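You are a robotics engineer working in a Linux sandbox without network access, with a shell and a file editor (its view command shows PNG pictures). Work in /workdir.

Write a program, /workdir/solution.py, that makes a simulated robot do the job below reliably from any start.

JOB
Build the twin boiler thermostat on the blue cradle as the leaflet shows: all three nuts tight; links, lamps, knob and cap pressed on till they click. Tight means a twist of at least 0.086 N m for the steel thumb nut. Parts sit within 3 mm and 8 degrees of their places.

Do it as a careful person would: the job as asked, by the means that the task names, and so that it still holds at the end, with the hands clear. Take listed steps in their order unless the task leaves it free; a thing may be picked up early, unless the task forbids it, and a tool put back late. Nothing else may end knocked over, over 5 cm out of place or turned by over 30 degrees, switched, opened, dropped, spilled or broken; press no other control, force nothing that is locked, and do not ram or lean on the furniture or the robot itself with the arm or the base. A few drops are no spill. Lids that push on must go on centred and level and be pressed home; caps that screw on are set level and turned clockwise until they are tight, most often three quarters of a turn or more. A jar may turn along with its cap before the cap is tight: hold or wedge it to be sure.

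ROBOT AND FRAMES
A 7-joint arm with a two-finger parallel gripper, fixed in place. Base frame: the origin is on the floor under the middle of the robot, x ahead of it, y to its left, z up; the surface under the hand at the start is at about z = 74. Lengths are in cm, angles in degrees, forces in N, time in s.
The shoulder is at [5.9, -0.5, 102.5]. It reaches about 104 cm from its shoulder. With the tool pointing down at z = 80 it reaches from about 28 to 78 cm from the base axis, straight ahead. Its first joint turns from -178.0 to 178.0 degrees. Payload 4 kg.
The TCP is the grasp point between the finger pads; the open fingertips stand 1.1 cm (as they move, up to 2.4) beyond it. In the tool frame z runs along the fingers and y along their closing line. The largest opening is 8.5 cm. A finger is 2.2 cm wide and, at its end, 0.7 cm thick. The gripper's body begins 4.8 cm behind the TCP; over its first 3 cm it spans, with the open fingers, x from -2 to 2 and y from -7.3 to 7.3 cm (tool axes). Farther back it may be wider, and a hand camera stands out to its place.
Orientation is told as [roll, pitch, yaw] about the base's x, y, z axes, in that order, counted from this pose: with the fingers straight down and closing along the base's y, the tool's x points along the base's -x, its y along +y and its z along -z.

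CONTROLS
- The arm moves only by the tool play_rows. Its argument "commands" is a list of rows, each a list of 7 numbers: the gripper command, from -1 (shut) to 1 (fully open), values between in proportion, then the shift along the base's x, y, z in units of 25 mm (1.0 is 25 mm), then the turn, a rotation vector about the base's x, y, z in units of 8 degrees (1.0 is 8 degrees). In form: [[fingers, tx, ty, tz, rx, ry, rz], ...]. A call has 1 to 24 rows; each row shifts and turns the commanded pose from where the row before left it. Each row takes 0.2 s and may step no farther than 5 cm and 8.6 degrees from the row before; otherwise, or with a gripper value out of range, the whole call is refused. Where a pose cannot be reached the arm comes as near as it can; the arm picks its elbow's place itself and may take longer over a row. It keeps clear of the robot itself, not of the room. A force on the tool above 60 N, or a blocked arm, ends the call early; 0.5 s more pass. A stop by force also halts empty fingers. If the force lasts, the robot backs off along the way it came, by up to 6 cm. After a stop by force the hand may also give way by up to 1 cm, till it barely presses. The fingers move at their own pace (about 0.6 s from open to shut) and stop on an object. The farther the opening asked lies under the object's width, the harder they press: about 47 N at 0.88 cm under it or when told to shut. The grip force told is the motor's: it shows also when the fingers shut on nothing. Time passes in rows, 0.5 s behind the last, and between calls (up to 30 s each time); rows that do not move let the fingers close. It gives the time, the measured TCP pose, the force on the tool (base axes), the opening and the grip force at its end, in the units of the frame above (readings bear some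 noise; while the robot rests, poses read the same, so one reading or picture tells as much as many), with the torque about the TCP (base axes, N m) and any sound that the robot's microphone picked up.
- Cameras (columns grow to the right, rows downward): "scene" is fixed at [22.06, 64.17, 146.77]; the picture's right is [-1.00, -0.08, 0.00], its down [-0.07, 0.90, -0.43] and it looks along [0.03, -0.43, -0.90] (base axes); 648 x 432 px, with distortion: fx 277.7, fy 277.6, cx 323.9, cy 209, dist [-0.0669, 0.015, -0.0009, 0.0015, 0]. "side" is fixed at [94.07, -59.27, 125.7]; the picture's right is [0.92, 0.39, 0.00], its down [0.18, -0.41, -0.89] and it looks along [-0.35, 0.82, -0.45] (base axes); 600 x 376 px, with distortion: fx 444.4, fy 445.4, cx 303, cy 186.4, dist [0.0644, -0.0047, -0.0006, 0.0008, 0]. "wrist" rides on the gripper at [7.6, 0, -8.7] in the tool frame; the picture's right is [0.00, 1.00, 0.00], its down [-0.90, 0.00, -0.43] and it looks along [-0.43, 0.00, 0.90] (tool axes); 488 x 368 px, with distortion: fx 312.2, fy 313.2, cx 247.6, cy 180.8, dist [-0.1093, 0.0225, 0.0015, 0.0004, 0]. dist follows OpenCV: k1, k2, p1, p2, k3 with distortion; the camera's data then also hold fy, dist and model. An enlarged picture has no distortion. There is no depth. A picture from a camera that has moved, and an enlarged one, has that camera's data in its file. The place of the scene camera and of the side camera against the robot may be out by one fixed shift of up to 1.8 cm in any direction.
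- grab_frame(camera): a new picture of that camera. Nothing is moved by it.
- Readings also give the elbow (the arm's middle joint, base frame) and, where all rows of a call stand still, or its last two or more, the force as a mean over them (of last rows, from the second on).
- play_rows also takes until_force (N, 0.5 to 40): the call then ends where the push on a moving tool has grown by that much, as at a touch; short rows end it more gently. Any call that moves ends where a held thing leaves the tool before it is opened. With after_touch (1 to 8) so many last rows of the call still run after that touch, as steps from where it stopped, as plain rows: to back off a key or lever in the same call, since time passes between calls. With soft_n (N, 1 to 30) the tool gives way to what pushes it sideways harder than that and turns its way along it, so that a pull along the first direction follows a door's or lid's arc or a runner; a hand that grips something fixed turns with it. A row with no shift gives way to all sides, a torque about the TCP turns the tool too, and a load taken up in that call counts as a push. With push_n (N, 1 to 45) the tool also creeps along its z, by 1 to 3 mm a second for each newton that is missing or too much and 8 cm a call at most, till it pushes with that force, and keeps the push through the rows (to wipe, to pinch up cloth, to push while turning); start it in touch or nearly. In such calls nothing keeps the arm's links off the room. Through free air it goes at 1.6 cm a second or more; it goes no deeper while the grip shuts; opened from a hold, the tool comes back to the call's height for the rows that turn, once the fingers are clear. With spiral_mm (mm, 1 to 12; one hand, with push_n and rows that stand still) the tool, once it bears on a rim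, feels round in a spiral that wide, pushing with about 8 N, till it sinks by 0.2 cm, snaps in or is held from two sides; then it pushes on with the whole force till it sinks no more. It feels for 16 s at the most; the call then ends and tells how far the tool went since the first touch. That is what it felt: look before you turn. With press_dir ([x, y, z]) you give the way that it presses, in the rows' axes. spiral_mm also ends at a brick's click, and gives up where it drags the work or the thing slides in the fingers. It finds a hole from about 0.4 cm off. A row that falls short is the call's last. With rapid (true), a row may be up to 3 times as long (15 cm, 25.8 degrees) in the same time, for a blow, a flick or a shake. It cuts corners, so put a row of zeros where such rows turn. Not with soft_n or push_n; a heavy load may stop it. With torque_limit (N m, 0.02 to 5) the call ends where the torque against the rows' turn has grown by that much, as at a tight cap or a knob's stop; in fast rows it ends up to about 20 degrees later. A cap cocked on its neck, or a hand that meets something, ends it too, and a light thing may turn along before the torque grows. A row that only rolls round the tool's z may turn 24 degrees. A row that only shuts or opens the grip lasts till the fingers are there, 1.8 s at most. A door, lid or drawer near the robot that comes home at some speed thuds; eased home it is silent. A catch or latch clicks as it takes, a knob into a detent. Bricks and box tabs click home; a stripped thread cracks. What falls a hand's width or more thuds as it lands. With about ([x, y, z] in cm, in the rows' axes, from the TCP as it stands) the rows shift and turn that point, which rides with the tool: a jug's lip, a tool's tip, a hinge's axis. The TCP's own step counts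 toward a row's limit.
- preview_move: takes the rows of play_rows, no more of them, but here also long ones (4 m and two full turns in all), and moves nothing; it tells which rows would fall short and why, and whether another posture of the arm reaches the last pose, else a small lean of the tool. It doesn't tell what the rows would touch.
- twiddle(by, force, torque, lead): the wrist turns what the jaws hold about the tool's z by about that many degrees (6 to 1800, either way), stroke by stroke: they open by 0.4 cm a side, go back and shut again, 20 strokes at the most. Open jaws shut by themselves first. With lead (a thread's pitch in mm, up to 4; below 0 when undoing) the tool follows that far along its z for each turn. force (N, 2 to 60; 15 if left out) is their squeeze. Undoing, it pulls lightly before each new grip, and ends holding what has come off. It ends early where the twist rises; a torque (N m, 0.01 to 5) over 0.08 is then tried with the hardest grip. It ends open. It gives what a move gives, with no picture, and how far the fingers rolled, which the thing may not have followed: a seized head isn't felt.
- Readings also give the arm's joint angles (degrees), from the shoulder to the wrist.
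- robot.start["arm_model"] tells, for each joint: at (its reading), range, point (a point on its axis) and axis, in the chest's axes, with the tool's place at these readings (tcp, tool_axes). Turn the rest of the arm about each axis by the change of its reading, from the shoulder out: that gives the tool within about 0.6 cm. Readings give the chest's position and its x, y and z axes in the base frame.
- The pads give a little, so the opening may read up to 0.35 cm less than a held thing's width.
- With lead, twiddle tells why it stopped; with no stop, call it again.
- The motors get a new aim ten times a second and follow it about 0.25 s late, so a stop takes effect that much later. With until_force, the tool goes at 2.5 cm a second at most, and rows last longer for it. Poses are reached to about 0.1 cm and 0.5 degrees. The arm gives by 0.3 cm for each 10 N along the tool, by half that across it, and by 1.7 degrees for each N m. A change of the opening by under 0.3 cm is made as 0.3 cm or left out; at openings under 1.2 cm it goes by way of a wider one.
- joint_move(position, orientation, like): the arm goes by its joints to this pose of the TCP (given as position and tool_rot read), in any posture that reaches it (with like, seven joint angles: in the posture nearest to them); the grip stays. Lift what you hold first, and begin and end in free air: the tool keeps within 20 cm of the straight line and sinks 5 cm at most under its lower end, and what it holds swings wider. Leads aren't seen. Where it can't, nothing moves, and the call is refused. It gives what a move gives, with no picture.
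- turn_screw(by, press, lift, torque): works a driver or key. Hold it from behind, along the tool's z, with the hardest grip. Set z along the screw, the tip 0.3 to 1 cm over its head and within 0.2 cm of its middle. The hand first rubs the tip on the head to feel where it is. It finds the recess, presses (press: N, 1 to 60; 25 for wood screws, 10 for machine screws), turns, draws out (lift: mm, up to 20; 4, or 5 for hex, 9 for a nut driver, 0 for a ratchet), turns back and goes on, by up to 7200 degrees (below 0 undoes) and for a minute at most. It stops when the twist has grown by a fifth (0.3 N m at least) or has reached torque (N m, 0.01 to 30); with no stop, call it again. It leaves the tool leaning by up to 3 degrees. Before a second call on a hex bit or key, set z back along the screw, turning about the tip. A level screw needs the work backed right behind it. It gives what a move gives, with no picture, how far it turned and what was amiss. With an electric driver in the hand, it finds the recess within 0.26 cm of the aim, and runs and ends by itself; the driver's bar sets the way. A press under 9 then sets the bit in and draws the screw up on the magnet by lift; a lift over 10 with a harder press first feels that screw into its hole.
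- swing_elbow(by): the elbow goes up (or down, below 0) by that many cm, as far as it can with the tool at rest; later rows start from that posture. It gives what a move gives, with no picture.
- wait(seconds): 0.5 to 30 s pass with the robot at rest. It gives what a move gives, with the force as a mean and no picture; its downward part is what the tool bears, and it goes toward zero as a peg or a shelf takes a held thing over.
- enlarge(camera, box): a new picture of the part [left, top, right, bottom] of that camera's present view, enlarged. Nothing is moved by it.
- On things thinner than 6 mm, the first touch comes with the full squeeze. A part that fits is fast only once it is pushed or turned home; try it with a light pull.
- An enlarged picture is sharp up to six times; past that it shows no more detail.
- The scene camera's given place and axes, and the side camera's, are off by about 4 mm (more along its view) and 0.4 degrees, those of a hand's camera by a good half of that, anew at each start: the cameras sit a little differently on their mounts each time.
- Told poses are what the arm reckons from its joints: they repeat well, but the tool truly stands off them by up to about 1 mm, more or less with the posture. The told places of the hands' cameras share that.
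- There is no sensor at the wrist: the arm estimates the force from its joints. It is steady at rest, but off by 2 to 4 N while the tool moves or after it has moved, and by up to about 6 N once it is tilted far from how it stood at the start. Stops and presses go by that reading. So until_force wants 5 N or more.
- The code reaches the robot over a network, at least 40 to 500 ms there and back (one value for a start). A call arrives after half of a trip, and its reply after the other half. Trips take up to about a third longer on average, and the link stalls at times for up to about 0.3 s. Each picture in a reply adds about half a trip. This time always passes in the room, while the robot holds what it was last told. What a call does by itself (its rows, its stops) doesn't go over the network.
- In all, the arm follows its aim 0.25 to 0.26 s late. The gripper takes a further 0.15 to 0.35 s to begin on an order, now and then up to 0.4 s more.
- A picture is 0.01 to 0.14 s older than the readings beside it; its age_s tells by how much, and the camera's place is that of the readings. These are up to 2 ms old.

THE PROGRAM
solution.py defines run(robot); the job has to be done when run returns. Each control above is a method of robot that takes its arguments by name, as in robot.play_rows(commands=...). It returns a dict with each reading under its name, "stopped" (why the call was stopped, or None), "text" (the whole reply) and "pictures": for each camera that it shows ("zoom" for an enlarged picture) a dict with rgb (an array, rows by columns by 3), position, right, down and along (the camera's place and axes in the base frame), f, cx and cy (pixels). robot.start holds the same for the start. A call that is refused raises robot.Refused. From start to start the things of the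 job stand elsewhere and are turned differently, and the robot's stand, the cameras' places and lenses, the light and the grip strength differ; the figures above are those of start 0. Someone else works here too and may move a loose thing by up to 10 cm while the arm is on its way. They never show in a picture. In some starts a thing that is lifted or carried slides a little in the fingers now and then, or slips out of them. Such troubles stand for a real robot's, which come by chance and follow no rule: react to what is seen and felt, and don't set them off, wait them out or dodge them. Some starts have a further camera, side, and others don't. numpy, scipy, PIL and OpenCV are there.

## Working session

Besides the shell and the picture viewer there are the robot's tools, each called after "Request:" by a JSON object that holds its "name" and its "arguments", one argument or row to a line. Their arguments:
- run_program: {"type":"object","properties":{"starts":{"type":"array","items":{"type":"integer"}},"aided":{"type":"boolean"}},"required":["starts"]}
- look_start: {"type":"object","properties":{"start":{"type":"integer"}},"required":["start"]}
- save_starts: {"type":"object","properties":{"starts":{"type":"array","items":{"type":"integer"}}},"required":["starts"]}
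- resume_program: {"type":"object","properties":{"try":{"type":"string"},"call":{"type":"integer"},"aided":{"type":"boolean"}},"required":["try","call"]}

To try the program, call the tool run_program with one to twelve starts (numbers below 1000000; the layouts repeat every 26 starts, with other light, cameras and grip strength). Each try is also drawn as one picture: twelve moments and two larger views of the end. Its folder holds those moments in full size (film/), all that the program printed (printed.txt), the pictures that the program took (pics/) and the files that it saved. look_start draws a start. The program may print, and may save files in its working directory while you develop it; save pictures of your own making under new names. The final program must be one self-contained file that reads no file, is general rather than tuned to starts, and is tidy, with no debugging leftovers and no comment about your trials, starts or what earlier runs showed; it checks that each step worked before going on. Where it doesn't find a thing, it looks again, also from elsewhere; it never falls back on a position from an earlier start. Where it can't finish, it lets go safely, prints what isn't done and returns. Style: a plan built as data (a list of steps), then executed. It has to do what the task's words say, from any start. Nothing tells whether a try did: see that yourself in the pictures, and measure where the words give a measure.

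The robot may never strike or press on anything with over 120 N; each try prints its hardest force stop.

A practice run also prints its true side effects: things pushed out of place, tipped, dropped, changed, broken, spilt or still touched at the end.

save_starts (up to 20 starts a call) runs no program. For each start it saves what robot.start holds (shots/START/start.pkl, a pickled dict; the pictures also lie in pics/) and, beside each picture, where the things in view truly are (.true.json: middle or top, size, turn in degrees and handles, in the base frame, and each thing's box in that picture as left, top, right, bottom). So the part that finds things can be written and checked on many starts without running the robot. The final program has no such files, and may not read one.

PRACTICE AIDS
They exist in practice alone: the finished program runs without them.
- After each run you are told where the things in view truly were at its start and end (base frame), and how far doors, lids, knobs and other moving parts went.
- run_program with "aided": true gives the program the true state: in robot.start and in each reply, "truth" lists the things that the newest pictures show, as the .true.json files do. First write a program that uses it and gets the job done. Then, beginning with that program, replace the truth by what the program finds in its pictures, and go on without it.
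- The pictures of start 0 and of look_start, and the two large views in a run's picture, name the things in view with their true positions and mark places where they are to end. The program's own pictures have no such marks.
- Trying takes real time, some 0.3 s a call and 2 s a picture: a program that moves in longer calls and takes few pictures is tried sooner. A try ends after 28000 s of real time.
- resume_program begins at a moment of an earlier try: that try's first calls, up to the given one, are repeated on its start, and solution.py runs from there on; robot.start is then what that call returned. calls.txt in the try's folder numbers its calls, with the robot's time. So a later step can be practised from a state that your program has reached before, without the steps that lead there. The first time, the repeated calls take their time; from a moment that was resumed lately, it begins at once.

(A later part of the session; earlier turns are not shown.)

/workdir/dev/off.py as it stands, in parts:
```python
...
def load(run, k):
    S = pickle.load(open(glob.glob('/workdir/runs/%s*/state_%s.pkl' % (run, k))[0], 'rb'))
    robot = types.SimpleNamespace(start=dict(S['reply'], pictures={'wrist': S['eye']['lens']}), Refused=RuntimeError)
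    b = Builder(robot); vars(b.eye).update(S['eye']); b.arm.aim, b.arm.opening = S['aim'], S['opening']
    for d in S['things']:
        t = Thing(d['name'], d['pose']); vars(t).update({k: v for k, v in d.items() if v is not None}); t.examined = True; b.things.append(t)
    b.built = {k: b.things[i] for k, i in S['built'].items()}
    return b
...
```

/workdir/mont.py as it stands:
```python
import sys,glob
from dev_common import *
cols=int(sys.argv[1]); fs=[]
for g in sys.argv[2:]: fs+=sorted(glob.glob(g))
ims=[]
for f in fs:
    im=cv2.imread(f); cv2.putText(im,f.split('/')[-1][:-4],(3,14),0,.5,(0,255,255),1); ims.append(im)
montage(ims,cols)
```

Request:
{"name": "run_program", "arguments": {
  "starts": [71,72,73,74]
}}

```text
start 71: the program ran to its end; ended at 889 s after 668 calls; force stops 0; side effects: none; picture: runs/067_start71/film.png
truly, at the start (base frame, cm): back plate middle [7.4, 65.5, 77.7], turned 62.0 degrees; brass immersion sleeve middle [19.4, 43.6, 77.0], turned 135.0 degrees; brass immersion sleeve middle [23.2, 76.4, 77.0], turned 125.0 degrees; control thermostat middle [37.0, 24.0, 75.7], turned 99.0 degrees; safety limiter middle [36.9, 35.4, 75.7], turned 86.0 degrees; clamp bar middle [27.7, 36.1, 74.4], turned 39.0 degrees; terminal block middle [61.2, 22.8, 75.7], turned -55.0 degrees; cable gland middle [67.3, 14.0, 75.4], turned -55.0 degrees; terminal block middle [64.1, 18.7, 75.7], turned -55.0 degrees; cable gland middle [70.5, 9.5, 75.4], turned -55.0 degrees; housing hood middle [83.2, 37.4, 76.8], turned -147.0 degrees; link plug middle [55.9, 19.1, 75.1], turned -55.0 degrees; link plug middle [58.7, 15.0, 75.1], turned -55.0 degrees; steel thumb nut middle [52.9, 15.2, 74.9], turned -55.0 degrees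; steel thumb nut middle [56.0, 10.6, 74.9], turned -55.0 degrees; steel thumb nut middle [59.2, 6.1, 74.9], turned -55.0 degrees
truly, at the end (base frame, cm): back plate middle [45.2, 38.2, 83.9], turned 135.0 degrees; brass immersion sleeve middle [43.1, 40.3, 79.0], turned -165.0 degrees; brass immersion sleeve middle [47.2, 36.0, 79.0], turned 15.0 degrees; control thermostat middle [37.0, 24.0, 75.7], turned 99.0 degrees; safety limiter middle [36.9, 35.4, 75.7], turned 86.0 degrees; clamp bar middle [27.7, 36.1, 74.4], turned 39.0 degrees; terminal block middle [39.9, 43.5, 82.5], turned 135.0 degrees; cable gland middle [38.2, 45.1, 82.2], turned 135.0 degrees; terminal block middle [50.5, 32.8, 82.5], turned -45.0 degrees; cable gland middle [52.3, 31.2, 82.2], turned -45.0 degrees; housing hood middle [83.2, 37.4, 76.8], turned -147.0 degrees; link plug middle [39.9, 43.5, 83.8], turned -45.0 degrees; link plug middle [58.7, 15.0, 75.1], turned -55.0 degrees; steel thumb nut middle [52.9, 15.2, 74.9], turned -55.0 degrees; steel thumb nut middle [56.0, 10.6, 74.9], turned -55.0 degrees; steel thumb nut middle [59.2, 6.1, 74.9], turned -55.0 degrees
left link: the link does not sit in its place
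left link: the fingers did not close on the link as they should
left link: the link does not click home
left link: the link does not click home
left link: the link does not click home
left link: the link does not click home
left link: the link does not click home
left link: the link does not click home
left link: the link does not click home
left link: the link does not click home
left link: the link does not click home
left link: the link does not click home
Not done: left link, right link, control thermostat, safety limiter, clamp bar, middle nut, hood, left nut, right nut, green lamp, red lamp, knob, reset cap

start 72: the program ran to its end; ended at 1403 s after 712 calls; force stops 0; side effects: none; picture: runs/067_start72/film.png
truly, at the start (base frame, cm): back plate middle [27.6, 52.5, 77.7], turned -22.0 degrees; brass immersion sleeve middle [38.0, 39.2, 77.0], turned 4.0 degrees; brass immersion sleeve middle [40.0, 44.8, 77.0], turned -150.0 degrees; control thermostat middle [51.0, 42.1, 76.5], turned 33.0 degrees; safety limiter middle [36.8, 28.8, 76.1], turned -41.0 degrees; clamp bar middle [41.2, 33.3, 74.4], turned 136.0 degrees; terminal block middle [60.6, 20.9, 75.7], turned -39.0 degrees; cable gland middle [68.9, 14.1, 75.4], turned -39.0 degrees; terminal block middle [64.5, 17.7, 75.7], turned -39.0 degrees; cable gland middle [73.2, 10.6, 75.4], turned -39.0 degrees; housing hood middle [86.1, 24.8, 76.8], turned 11.0 degrees; link plug middle [56.5, 15.9, 75.1], turned -39.0 degrees; link plug middle [60.4, 12.7, 75.1], turned -39.0 degrees; steel thumb nut middle [54.7, 11.3, 74.9], turned -39.0 degrees; steel thumb nut middle [58.9, 7.8, 74.9], turned -39.0 degrees; steel thumb nut middle [63.2, 4.3, 74.9], turned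 -39.0 degrees
truly, at the end (base frame, cm): back plate middle [52.3, 38.2, 83.9], turned -45.0 degrees; brass immersion sleeve middle [54.4, 36.1, 79.0], turned 74.0 degrees; brass immersion sleeve middle [50.3, 40.2, 79.0], turned -166.0 degrees; control thermostat middle [50.3, 40.2, 82.6], turned 135.0 degrees; safety limiter middle [54.4, 36.1, 82.5], turned 135.0 degrees; clamp bar middle [52.3, 38.1, 85.1], turned 135.0 degrees; terminal block middle [47.1, 43.5, 82.5], turned -45.0 degrees; cable gland middle [45.4, 45.2, 82.2], turned 135.0 degrees; terminal block middle [57.6, 32.8, 82.5], turned -45.0 degrees; cable gland middle [59.3, 31.1, 82.2], turned -45.0 degrees; housing hood middle [52.3, 38.1, 84.0], turned -45.0 degrees; link plug middle [47.1, 43.5, 83.8], turned -45.0 degrees; link plug middle [57.6, 32.8, 83.8], turned -45.0 degrees; steel thumb nut middle [52.3, 38.2, 86.0], turned -148.0 degrees; steel thumb nut middle [48.3, 42.2, 87.3], turned 47.0 degrees; steel thumb nut middle [56.3, 34.1, 87.3], turned -122.0 degrees

start 73: the program ran to its end; ended at 1629 s after 763 calls; force stops 0; side effects: none; picture: runs/067_start73/film.png
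truly, at the start (base frame, cm): back plate middle [34.6, 35.1, 77.7], turned -57.0 degrees; brass immersion sleeve middle [70.1, 31.4, 77.0], turned -75.0 degrees; brass immersion sleeve middle [18.5, 64.1, 77.0], turned 57.0 degrees; control thermostat middle [46.4, 29.5, 75.7], turned -98.0 degrees; safety limiter middle [51.7, 76.5, 75.7], turned 179.0 degrees; clamp bar middle [33.4, 53.9, 74.4], turned 153.0 degrees; terminal block middle [69.3, 17.1, 75.7], turned -46.0 degrees; cable gland middle [76.7, 9.4, 75.4], turned -46.0 degrees; terminal block middle [72.8, 13.5, 75.7], turned -46.0 degrees; cable gland middle [80.5, 5.4, 75.4], turned -46.0 degrees; housing hood middle [96.0, 17.3, 76.8], turned 91.0 degrees; link plug middle [64.6, 12.6, 75.1], turned -46.0 degrees; link plug middle [68.1, 9.0, 75.1], turned -46.0 degrees; steel thumb nut middle [62.3, 8.3, 74.9], turned -46.0 degrees; steel thumb nut middle [66.1, 4.3, 74.9], turned -46.0 degrees; steel thumb nut middle [69.9, 0.3, 74.9], turned -46.0 degrees
truly, at the end (base frame, cm): back plate middle [59.4, 31.1, 83.9], turned -45.0 degrees; brass immersion sleeve middle [57.4, 33.3, 79.0], turned -166.0 degrees; brass immersion sleeve middle [61.6, 29.2, 79.0], turned 135.0 degrees; control thermostat middle [57.5, 33.3, 82.6], turned 135.0 degrees; safety limiter middle [61.6, 29.2, 82.5], turned 135.0 degrees; clamp bar middle [59.4, 31.2, 85.1], turned 135.0 degrees; terminal block middle [54.1, 36.5, 82.5], turned -45.0 degrees; cable gland middle [52.4, 38.1, 82.2], turned 135.0 degrees; terminal block middle [64.7, 25.9, 82.5], turned 135.0 degrees; cable gland middle [66.4, 24.2, 82.2], turned -45.0 degrees; housing hood middle [59.4, 31.2, 84.0], turned -45.0 degrees; link plug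 middle [54.1, 36.5, 83.8], turned -46.0 degrees; link plug middle [64.7, 25.9, 83.8], turned -45.0 degrees; steel thumb nut middle [59.4, 31.1, 86.0], turned -166.0 degrees; steel thumb nut middle [55.4, 35.1, 87.3], turned -111.0 degrees; steel thumb nut middle [63.5, 27.1, 87.3], turned -53.0 degrees

start 74: the program ran to its end; ended at 1958 s after 811 calls; force stops 0; side effects: none; picture: runs/067_start74/film.png
truly, at the start (base frame, cm): back plate middle [39.1, 13.3, 77.7], turned 118.0 degrees; brass immersion sleeve middle [31.3, 37.5, 77.0], turned -43.0 degrees; brass immersion sleeve middle [42.8, 61.9, 77.0], turned 46.0 degrees; control thermostat middle [37.4, 25.0, 76.4], turned -150.0 degrees; safety limiter middle [63.1, 38.1, 75.7], turned 66.0 degrees; clamp bar middle [39.5, 51.7, 74.4], turned -48.0 degrees; terminal block middle [59.3, 8.3, 75.7], turned -39.0 degrees; cable gland middle [67.7, 1.6, 75.4], turned -39.0 degrees; terminal block middle [63.3, 5.2, 75.7], turned -39.0 degrees; cable gland middle [72.0, -1.8, 75.4], turned -39.0 degrees; housing hood middle [84.9, 18.7, 76.8], turned -147.0 degrees; link plug middle [55.3, 3.2, 75.1], turned -39.0 degrees; link plug middle [59.2, 0.1, 75.1], turned -39.0 degrees; steel thumb nut middle [53.5, -1.4, 74.9], turned -39.0 degrees; steel thumb nut middle [57.8, -4.8, 74.9], turned -39.0 degrees; steel thumb nut middle [62.1, -8.3, 74.9], turned -39.0 degrees
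truly, at the end (base frame, cm): back plate middle [48.8, 27.6, 83.9], turned 135.0 degrees; brass immersion sleeve middle [46.8, 29.7, 79.0], turned 15.0 degrees; brass immersion sleeve middle [50.9, 25.6, 79.0], turned -96.0 degrees; control thermostat middle [46.8, 29.8, 82.6], turned -45.0 degrees; safety limiter middle [51.0, 25.6, 82.5], turned -46.0 degrees; terminal block middle [43.5, 33.0, 82.5], turned 135.0 degrees; cable gland middle [41.8, 34.7, 82.2], turned 135.0 degrees; terminal block middle [54.1, 22.4, 82.5], turned 135.0 degrees; cable gland middle [55.8, 20.6, 82.2], turned -45.0 degrees; housing hood middle [48.8, 27.7, 84.0], turned -45.0 degrees; link plug middle [43.5, 33.0, 83.8], turned -45.0 degrees; link plug middle [54.1, 22.4, 83.8], turned -45.0 degrees; steel thumb nut middle [48.8, 27.6, 86.0], turned 179.0 degrees; steel thumb nut middle [44.8, 31.6, 87.3], turned -55.0 degrees; steel thumb nut middle [52.8, 23.6, 87.3], turned -58.0 degrees; setting knob middle [46.8, 29.8, 87.9], turned -44.0 degrees
control thermostat: the fingers did not close on the control as they should
control thermostat: the control is not where it was
control thermostat: the control does not go into its place
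```

```bash
cd /workdir; python3 - <<'EOF'
import json,glob,os,numpy as np
fs=sorted(glob.glob('runs/067_start71/pics/*_zoom.json'))
for f in fs:
    d=json.load(open(f)); n=int(os.path.basename(f)[:3])
    if 330<n<520: print(n,np.round(d['position'],1),round(d['f']),end=' | ')
EOF
grep -n "def shoot" -A12 src/*.py; grep -n "def look_at" -A16 src/*.py
```

```text
331 [ 39.5  43.2 101.8] 1275 | 356 [ 39.6  43.1 101.8] 1286 | 381 [45.3 38.3 99.6] 1294 | 386 [45.1 38.1 97. ] 386 | 387 [45.1 38.1 97. ] 1295 | 388 [45.1 38.1 97. ] 1027 | 412 [45.4 37.6 99.1] 1294 | 439 [ 39.5  43.3 101.8] 1287 | 464 [ 60.4   7.7 118.1] 281 | 465 [ 60.4   7.7 118.1] 493 | 466 [ 60.4   7.7 118. ] 496 | 468 [ 46.8  36.8 118. ] 281 | 469 [ 46.8  36.8 118. ] 493 | 470 [ 46.8  36.8 118. ] 496 | 472 [ 19.3  53.4 118. ] 281 | 473 [ 19.4  53.4 118. ] 493 | 474 [ 19.4  53.4 118. ] 496 | 477 [ 18.5  71.  118. ] 281 | 478 [ 18.5  71.  118. ] 493 | 479 [ 18.5  71.  118. ] 496 | 481 [ 47.3  58.9 118. ] 281 | 482 [ 47.3  58.9 118. ] 493 | 483 [ 47.3  59.  118. ] 496 | 485 [ 69.6  33.8 118. ] 281 | 486 [ 69.6  33.8 118. ] 493 | 487 [ 69.5  33.8 118. ] 496 | 489 [ 78.    2.6 118. ] 281 | 490 [ 78.    2.6 118. ] 493 | 491 [ 78.    2.6 118. ] 496 | 493 [ 39.5  43.3 101.8] 1275 | 519 [45.3 38.3 99.6] 1294 | src/d_arm.py:210:    def shoot(self, box=(0, 0, 1, 1)):
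src/d_arm.py-211-        """A picture of a part of the view, given in shares of its width and height."""
src/d_arm.py-212-        box = np.round(np.tile(self.lens["rgb"].shape[1::-1], 2) * box).astype(int)
src/d_arm.py-213-        picture = self.arm.robot.enlarge(camera="wrist", box=box.tolist())["pictures"]["zoom"]
src/d_arm.py-214-        return picture, self.arm.tool, self.arm.width
src/d_arm.py-215-
src/d_arm.py-216-    def develop(self, shot, hold=None):
src/d_arm.py-217-        picture, tool, width = shot
src/d_arm.py-218-        cover = [(hand_shape(round(width, 1), with_wrist=False), tool)]
src/d_arm.py-219-        cover += [(hold.thing.shape, tool @ inv(hold.grip))] if hold else []
src/d_arm.py-220-        return Sight(picture, camera_pose(picture) @ self.error, cover, self.cast)
src/d_arm.py-221-
src/d_arm.py-222-    def calibrate(self, shots):
src/d_arm.py:226:    def look_at(self, shape, T, hold=None, margin=1.0):
src/d_arm.py-227-        """An enlarged picture of a shape."""
src/d_arm.py-228-        seen = apply(inv(self.arm.tool @ self.mount @ self.error) @ T, shape.points)
src/d_arm.py-229-        flat = seen[:, :2] / seen[:, 2:].clip(2)
src/d_arm.py-230-        flat = flat / (1 + 0.1 * (flat ** 2).sum(1, keepdims=True).clip(0, 1))
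src/d_arm.py-231-        size = np.array(self.lens["rgb"].shape[1::-1])
src/d_arm.py-232-        shares = ((self.lens["f"] * flat + [self.lens["cx"], self.lens["cy"]]) / size).clip(0, 1)
src/d_arm.py-233-        border = margin * self.lens["f"] / seen[:, 2].mean() / size
src/d_arm.py-234-        half = np.clip((np.ptp(shares, axis=0) / 2 + border).max(), 0.12, 0.5)
src/d_arm.py-235-        centre = ((shares.min(0) + shares.max(0)) / 2).clip(half, 1 - half)
src/d_arm.py-236-        return self.develop(self.shoot(np.r_[centre - half, centre + half]), hold)
src/d_arm.py-237-
src/d_arm.py-238-    def viewpoint(self, bearing, radius, height, lean):
src/d_arm.py-239-        """The tool pose that has the camera there, leaning outward from straight down."""
src/d_arm.py-240-        R = turn(Z, bearing + 180) @ turn(Y, angle(self.mount[:3, 2], Z) + lean) @ DOWN
src/d_arm.py-241-        camera = apply(turn(Z, bearing), [radius, 0, 0]) + [*SHOULDER[:2], height]
src/d_arm.py-242-        return moved(R, camera - apply(R, self.mount[:3, 3]))
```

```bash
cd /workdir; python3 - <<'EOF'
import json,glob,os,numpy as np
fs=sorted(glob.glob('runs/067_start71/pics/*_zoom.json'))
for f in fs:
    d=json.load(open(f)); n=int(os.path.basename(f)[:3])
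    if 195<n<335: print(n,np.round(d['position'],1),round(d['f']),end=' | ')
EOF
sed -n 185,300p runs/067_start71/calls.txt | awk '{printf "%s:%s:%s ", $1,$2,substr($4,1,4)}'
```

```text
206 [46.5 36.9 98. ] 1295 | 207 [46.4 36.9 98. ] 425 | 208 [46.5 36.9 98. ] 1295 | 212 [ 44.1  49.3 103.3] 478 | 213 [ 44.1  49.3 103.3] 1288 | 214 [ 44.1  49.3 103.3] 1266 | 216 [ 38.6  41.9 112. ] 281 | 217 [ 38.6  41.9 111.9] 493 | 218 [ 38.6  41.9 111.9] 496 | 220 [31.7 54.7 99.6] 1043 | 222 [35.3 60.8 95.6] 1157 | 226 [16.9 48.3 82.8] 1230 | 235 [ 31.9  54.  101.4] 1051 | 238 [35.3 60.9 97.3] 1158 | 240 [29.8 60.2 93. ] 1291 | 246 [35.  48.4 97.4] 374 | 247 [35.  48.4 97.3] 1293 | 248 [35.  48.4 97.3] 1045 | 272 [ 35.1  48.  100.3] 1291 | 302 [ 61.    1.9 118. ] 281 | 303 [ 61.    1.9 118. ] 493 | 304 [ 61.    1.9 118. ] 496 | 306 [ 50.5  32.4 118. ] 281 | 307 [ 50.5  32.4 118. ] 493 | 308 [ 50.5  32.3 118. ] 496 | 310 [ 24.8  51.7 118. ] 281 | 311 [ 24.8  51.7 118. ] 493 | 312 [ 24.8  51.7 118. ] 496 | 314 [ 25.9  69.3 118. ] 281 | 315 [ 25.9  69.3 118. ] 493 | 316 [ 25.9  69.3 118. ] 496 | 318 [ 53.3  54.3 118.1] 281 | 319 [ 53.3  54.3 118.1] 493 | 320 [ 53.3  54.4 118. ] 496 | 322 [ 72.8  26.9 118. ] 281 | 323 [ 72.8  26.9 118. ] 493 | 324 [ 72.8  26.9 118. ] 496 | 327 [ 77.9  -4.9 118. ] 281 | 328 [ 77.9  -4.9 118. ] 493 | 329 [ 77.9  -4.9 118. ] 496 | 331 [ 39.5  43.2 101.8] 1275 | 185:326.7:enla 186:327.0:enla 187:327.2:enla 188:329.4:play 189:329.5:enla 190:329.6:enla 191:329.7:enla 192:334.5:play 193:334.6:enla 194:337.6:play 195:337.7:enla 196:348.0:play 197:348.8:play 198:348.9:enla 199:349.8:play 200:351.4:play 201:352.8:play 202:354.4:play 203:355.7:play 204:362.6:play 205:363.9:play 206:365.7:play 207:365.8:enla 208:370.0:play 209:370.1:enla 210:374.6:play 211:374.6:enla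 212:375.6:play 213:377.4:play 214:379.3:play 215:380.7:play 216:383.6:play 217:383.7:enla 218:383.8:enla 219:384.1:enla 220:385.1:play 221:386.1:play 222:389.2:play 223:390.4:play 224:391.2:play 225:392.0:play 226:392.7:play 227:393.5:play 228:394.3:play 229:395.0:play 230:395.8:play 231:396.7:play 232:397.4:play 233:398.2:play 234:399.0:play 235:399.8:play 236:400.5:play 237:401.3:play 238:402.1:play 239:402.8:play 240:404.2:play 241:405.6:play 242:405.7:enla 243:407.3:play 244:408.4:play 245:412.4:play 246:413.2:play 247:413.9:play 248:414.7:play 249:415.5:play 250:416.2:play 251:417.0:play 252:417.8:play 253:418.6:play 254:419.3:play 255:420.1:play 256:420.9:play 257:421.6:play 258:422.4:play 259:423.2:play 260:424.0:play 261:424.7:play 262:425.5:play 263:426.3:play 264:427.0:play 265:428.4:play 266:430.0:play 267:435.4:play 268:437.9:play 269:439.5:play 270:439.6:enla 271:439.7:enla 272:439.8:enla 273:442.9:play 274:442.9:enla 275:443.0:enla 276:443.3:enla 277:446.4:play 278:446.4:enla 279:446.5:enla 280:446.6:enla 281:449.0:play 282:449.1:enla 283:449.2:enla 284:449.3:enla 285:452.6:play 286:452.6:enla 287:452.8:enla 288:452.9:enla 289:456.1:play 290:456.2:enla 291:456.3:enla 292:456.4:enla 293:459.6:play 294:459.7:enla 295:459.8:enla 296:459.9:enla 297:467.4:play 298:467.5:enla 299:469.4:play 300:473.0:play 
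```

```bash
cd /workdir; ls runs/067_start71/pics/*_zoom.png | sed 's/.*\///' | cut -c1-3 | awk '$1>150 && $1<275' | tr '\n' ' '; python3 mont.py 5 $(ls runs/067_start71/pics/*_zoom.png | awk -F/ '{n=substr($4,1,3)+0; if ((n>=175 && n<=272) || n==331) print}' | tail -25)
```

```text
151 157 162 169 170 176 178 185 186 187 194 206 207 208 212 213 214 216 217 218 220 222 226 235 238 240 246 247 248 272 
```

View /workdir/v.png

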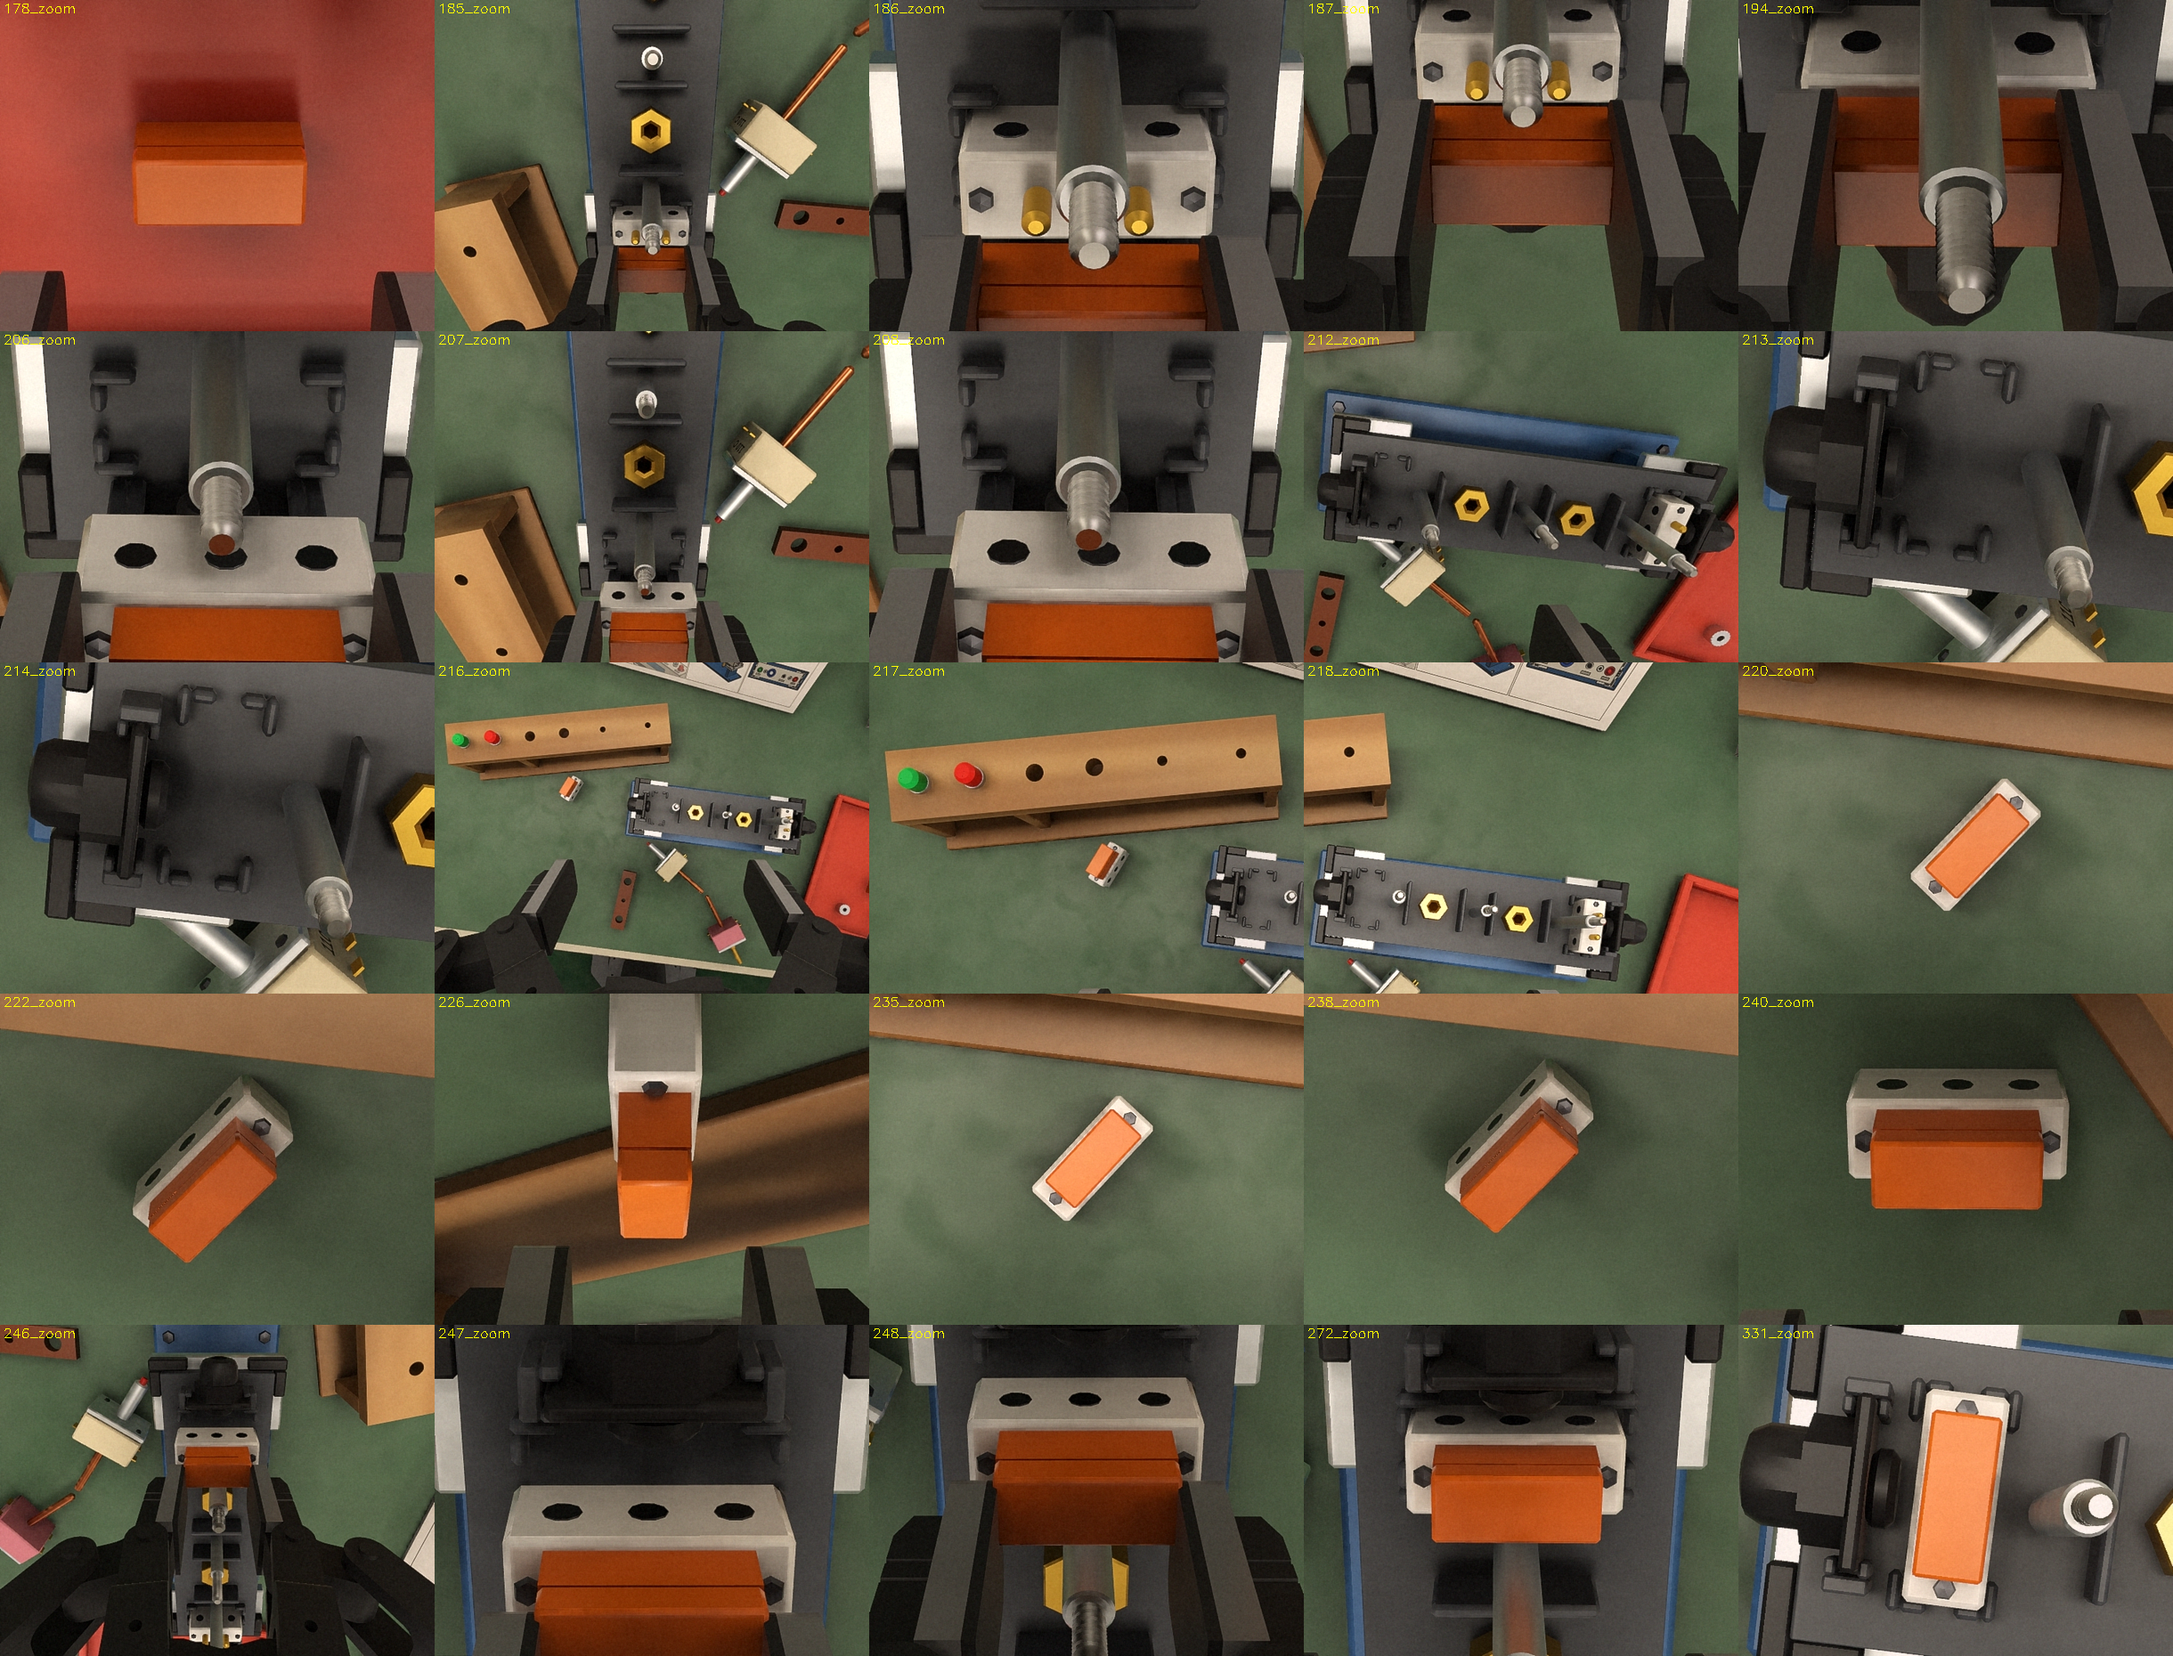

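```bash
cd /workdir; python3 - <<'EOF'
import glob,os
pics=[os.path.basename(f)[:3] for f in sorted(glob.glob('runs/067_start71/pics/*_zoom.png'))]
k=0; prev=0
for l in open('runs/067_start71/calls.txt'):
    n,t,_,c=l.split()
    tag=''
    if c=='enlarge': tag=pics[k]; k+=1
    if 150<=int(n)<=186: print(n,t,'%.1f'%(float(t)-prev),c[:4],tag,end=' | ')
    prev=float(t)
EOF
echo; sed -n '/def push_home/,/def tighten/p' src/d_arm.py | head -40; grep -n "^def fingertip" -A8 src/*.py; grep -n "link" src/f_plan.py; grep -n "def link_shape" -A8 src/b1_parts.py; grep -n "def terminal_shape" -A10 src/b1_parts.py
```

```text
150 285.1 1.6 play  | 151 286.4 1.3 play  | 152 286.5 0.1 enla 176 | 153 290.8 4.3 play  | 154 290.8 0.0 enla 178 | 155 291.8 1.0 play  | 156 293.5 1.7 play  | 157 294.9 1.4 play  | 158 296.3 1.4 play  | 159 300.6 4.3 play  | 160 300.7 0.1 enla 185 | 161 301.0 0.3 enla 186 | 162 301.3 0.3 enla 187 | 163 302.3 1.0 play  | 164 303.3 1.0 play  | 165 305.6 2.3 play  | 166 308.4 2.8 play  | 167 310.0 1.6 play  | 168 310.1 0.1 enla 194 | 169 311.5 1.4 play  | 170 312.2 0.7 play  | 171 313.0 0.8 play  | 172 313.8 0.8 play  | 173 314.6 0.8 play  | 174 315.3 0.7 play  | 175 316.1 0.8 play  | 176 316.9 0.8 play  | 177 317.7 0.8 play  | 178 319.1 1.4 play  | 179 320.4 1.3 play  | 180 320.5 0.1 enla 206 | 181 320.8 0.3 enla 207 | 182 321.0 0.2 enla 208 | 183 324.9 3.9 play  | 184 326.7 1.8 play  | 185 326.7 0.0 enla 212 | 186 327.0 0.3 enla 213 | 
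    def push_home(self, depth, force):
        """Comes down by about that depth and pushes straight and ever harder, up to that force, till it clicks."""
        floor, earlier, self.clicked = self.tool[2, 3] - depth - 0.5, self.clicked, False
        self.follow([moved(self.aim, (floor - self.aim[2, 3]) * Z)], 0.2, until_force=10)
        for _ in range(14):
            *side, push = self.reply["wrist_force"]
            relief = 0.015 * unit(side) * max(norm(side) - 4, 0)
            if (self.clicked or push > force or self.tool[2, 3] < floor
                    or self.play([np.r_[relief, -min(0.03 * (force + 5 - push), 0.45), 0, 0, 0]])):
                break
        self.ease_off(self.clicked)
        self.clicked |= earlier

    def spin(self, width, sweep, strokes):
        """Turns a nut clockwise with so light a grip that the pads slip once it is tight."""
        roll = np.r_[0, 0, 0, 0, 0, sweep / 5]
        self.opening = width + 0.7
        self.play(([STILL] + [-roll] * 5 + [STILL] + [roll] * 5) * strokes,
                  ([width - 0.3] * 6 + [self.opening] * 6) * strokes)

    def tighten(self, sweep, torque, pitch):
src/b1_parts.py:14:def fingertip(opening):
src/b1_parts.py-15-    """How far the fingertips stand beyond the TCP."""
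src/b1_parts.py-16-    return np.sqrt(5.75 ** 2 - (opening / 2 - 0.57) ** 2) - 3.37
src/b1_parts.py-17-
src/b1_parts.py-18-
src/b1_parts.py-19-def pads(opening):
src/b1_parts.py-20-    tip = fingertip(opening)
src/b1_parts.py-21-    arc = [(0.61 + 0.49 * np.cos(a), tip - 0.49 + 0.49 * np.sin(a)) for a in np.radians(range(0, 91, 30))]
src/b1_parts.py-22-    face = [(-1.1, tip - 3.75)] + [(-x, z) for x, z in arc] + arc[::-1] + [(1.1, tip - 3.75)]
16:    Step("left link", "link", "left terminal block", shift(0, 0, 1.8), 0.8, "press"),
17:    Step("right link", "link", "right terminal block", shift(0, 0, 1.8), 0.8, "press"),
135:def link_shape():
136-    def rectangle(x, y, z, along=0.0):
137-        return [(x, along + y, z), (-x, along + y, z), (-x, along - y, z), (x, along - y, z)]
138-
139-    return Shape([loft("orange", [(0, 0.54, 1.3), (1.47, 0.54, 1.3), (1.53, 0.48, 1.24)])],
140-                 [seam(rectangle(0.54, 1.3, 0.913))] + [mark(rectangle(0.22, 0.22, 0, 0.7 * s), -Z) for s in BOTH])
141-
142-
143-SHAPES = {
108:def terminal_shape():
109-    pins = [rod("brass", [(0.2, 1.0), (0.2, 2.49), (0.11, 2.6)], (0, 0.7 * s), 14) for s in BOTH]
110-    ports = [mark(apply(shift(0.708 * s, y, 0.99) @ turn(Y, 90), circle(0.25, 0, sides=14)), s * X)
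111-             for s in BOTH for y in (-1.1, 0, 1.1)]
112-    return Shape([block("white", 0.708, 1.806, (0, 1.8), 0.1)] + pins,
113-                 ports + [mark(circle(0.186, 1.8, (0, 1.5 * s), 14)) for s in BOTH])
114-
115-
116-def thermostat_shape(colour, stem):
117-    return Shape([block(colour, 1.7, 2.1, (0, 2.2), 0.11), block("steel", 1.5, 2.15, (2.2, 2.6), 0.04),
118-                  rod("copper", [(0.18, -4.95), (0.295, -4.8), (0.295, 0.1)], sides=16)] + stem)
```

```bash
cd /workdir; ls; ls runs | tail -20; wc -l src/*; cat build.sh
```

```text
all.sh
build.sh
det.py
dev
dev_common.py
ends.py
lg.sh
mont.py
pics
plan_t.py
res.sh
runs
shots
sl.sh
solution.py
src
start0
t.py
t1.py
v.png
v2.png
xb.sh
062_start64
062_start65
062_start66
063_start67
063_start68
063_start69
063_start70
064_start119
064_start145
064_start171
064_start67
065_start119
065_start171
065_start197
065_start67
066_start171
067_start71
067_start72
067_start73
067_start74
   263 src/a_geometry.py
   164 src/b1_parts.py
   153 src/b2_kinds.py
   256 src/c1_vision.py
   225 src/c2_finding.py
   242 src/d_arm.py
   447 src/e_planning.py
    30 src/f_plan.py
   249 src/g_senses.py
   243 src/h_handling.py
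   162 src/i_builder.py
  2434 total
#!/bin/bash
# ./build.sh            -> final solution.py
# ./build.sh "dict(..)" [extra.py] -> with the dev tail
cd /workdir
cat src/*.py > solution.py
if [ -n "$1" ]; then printf '\n\nDEV = %s\n' "$1" >> solution.py; cat dev/tail.py $2 >> solution.py; fi
python3 -c "import ast;ast.parse(open('solution.py').read())"
```

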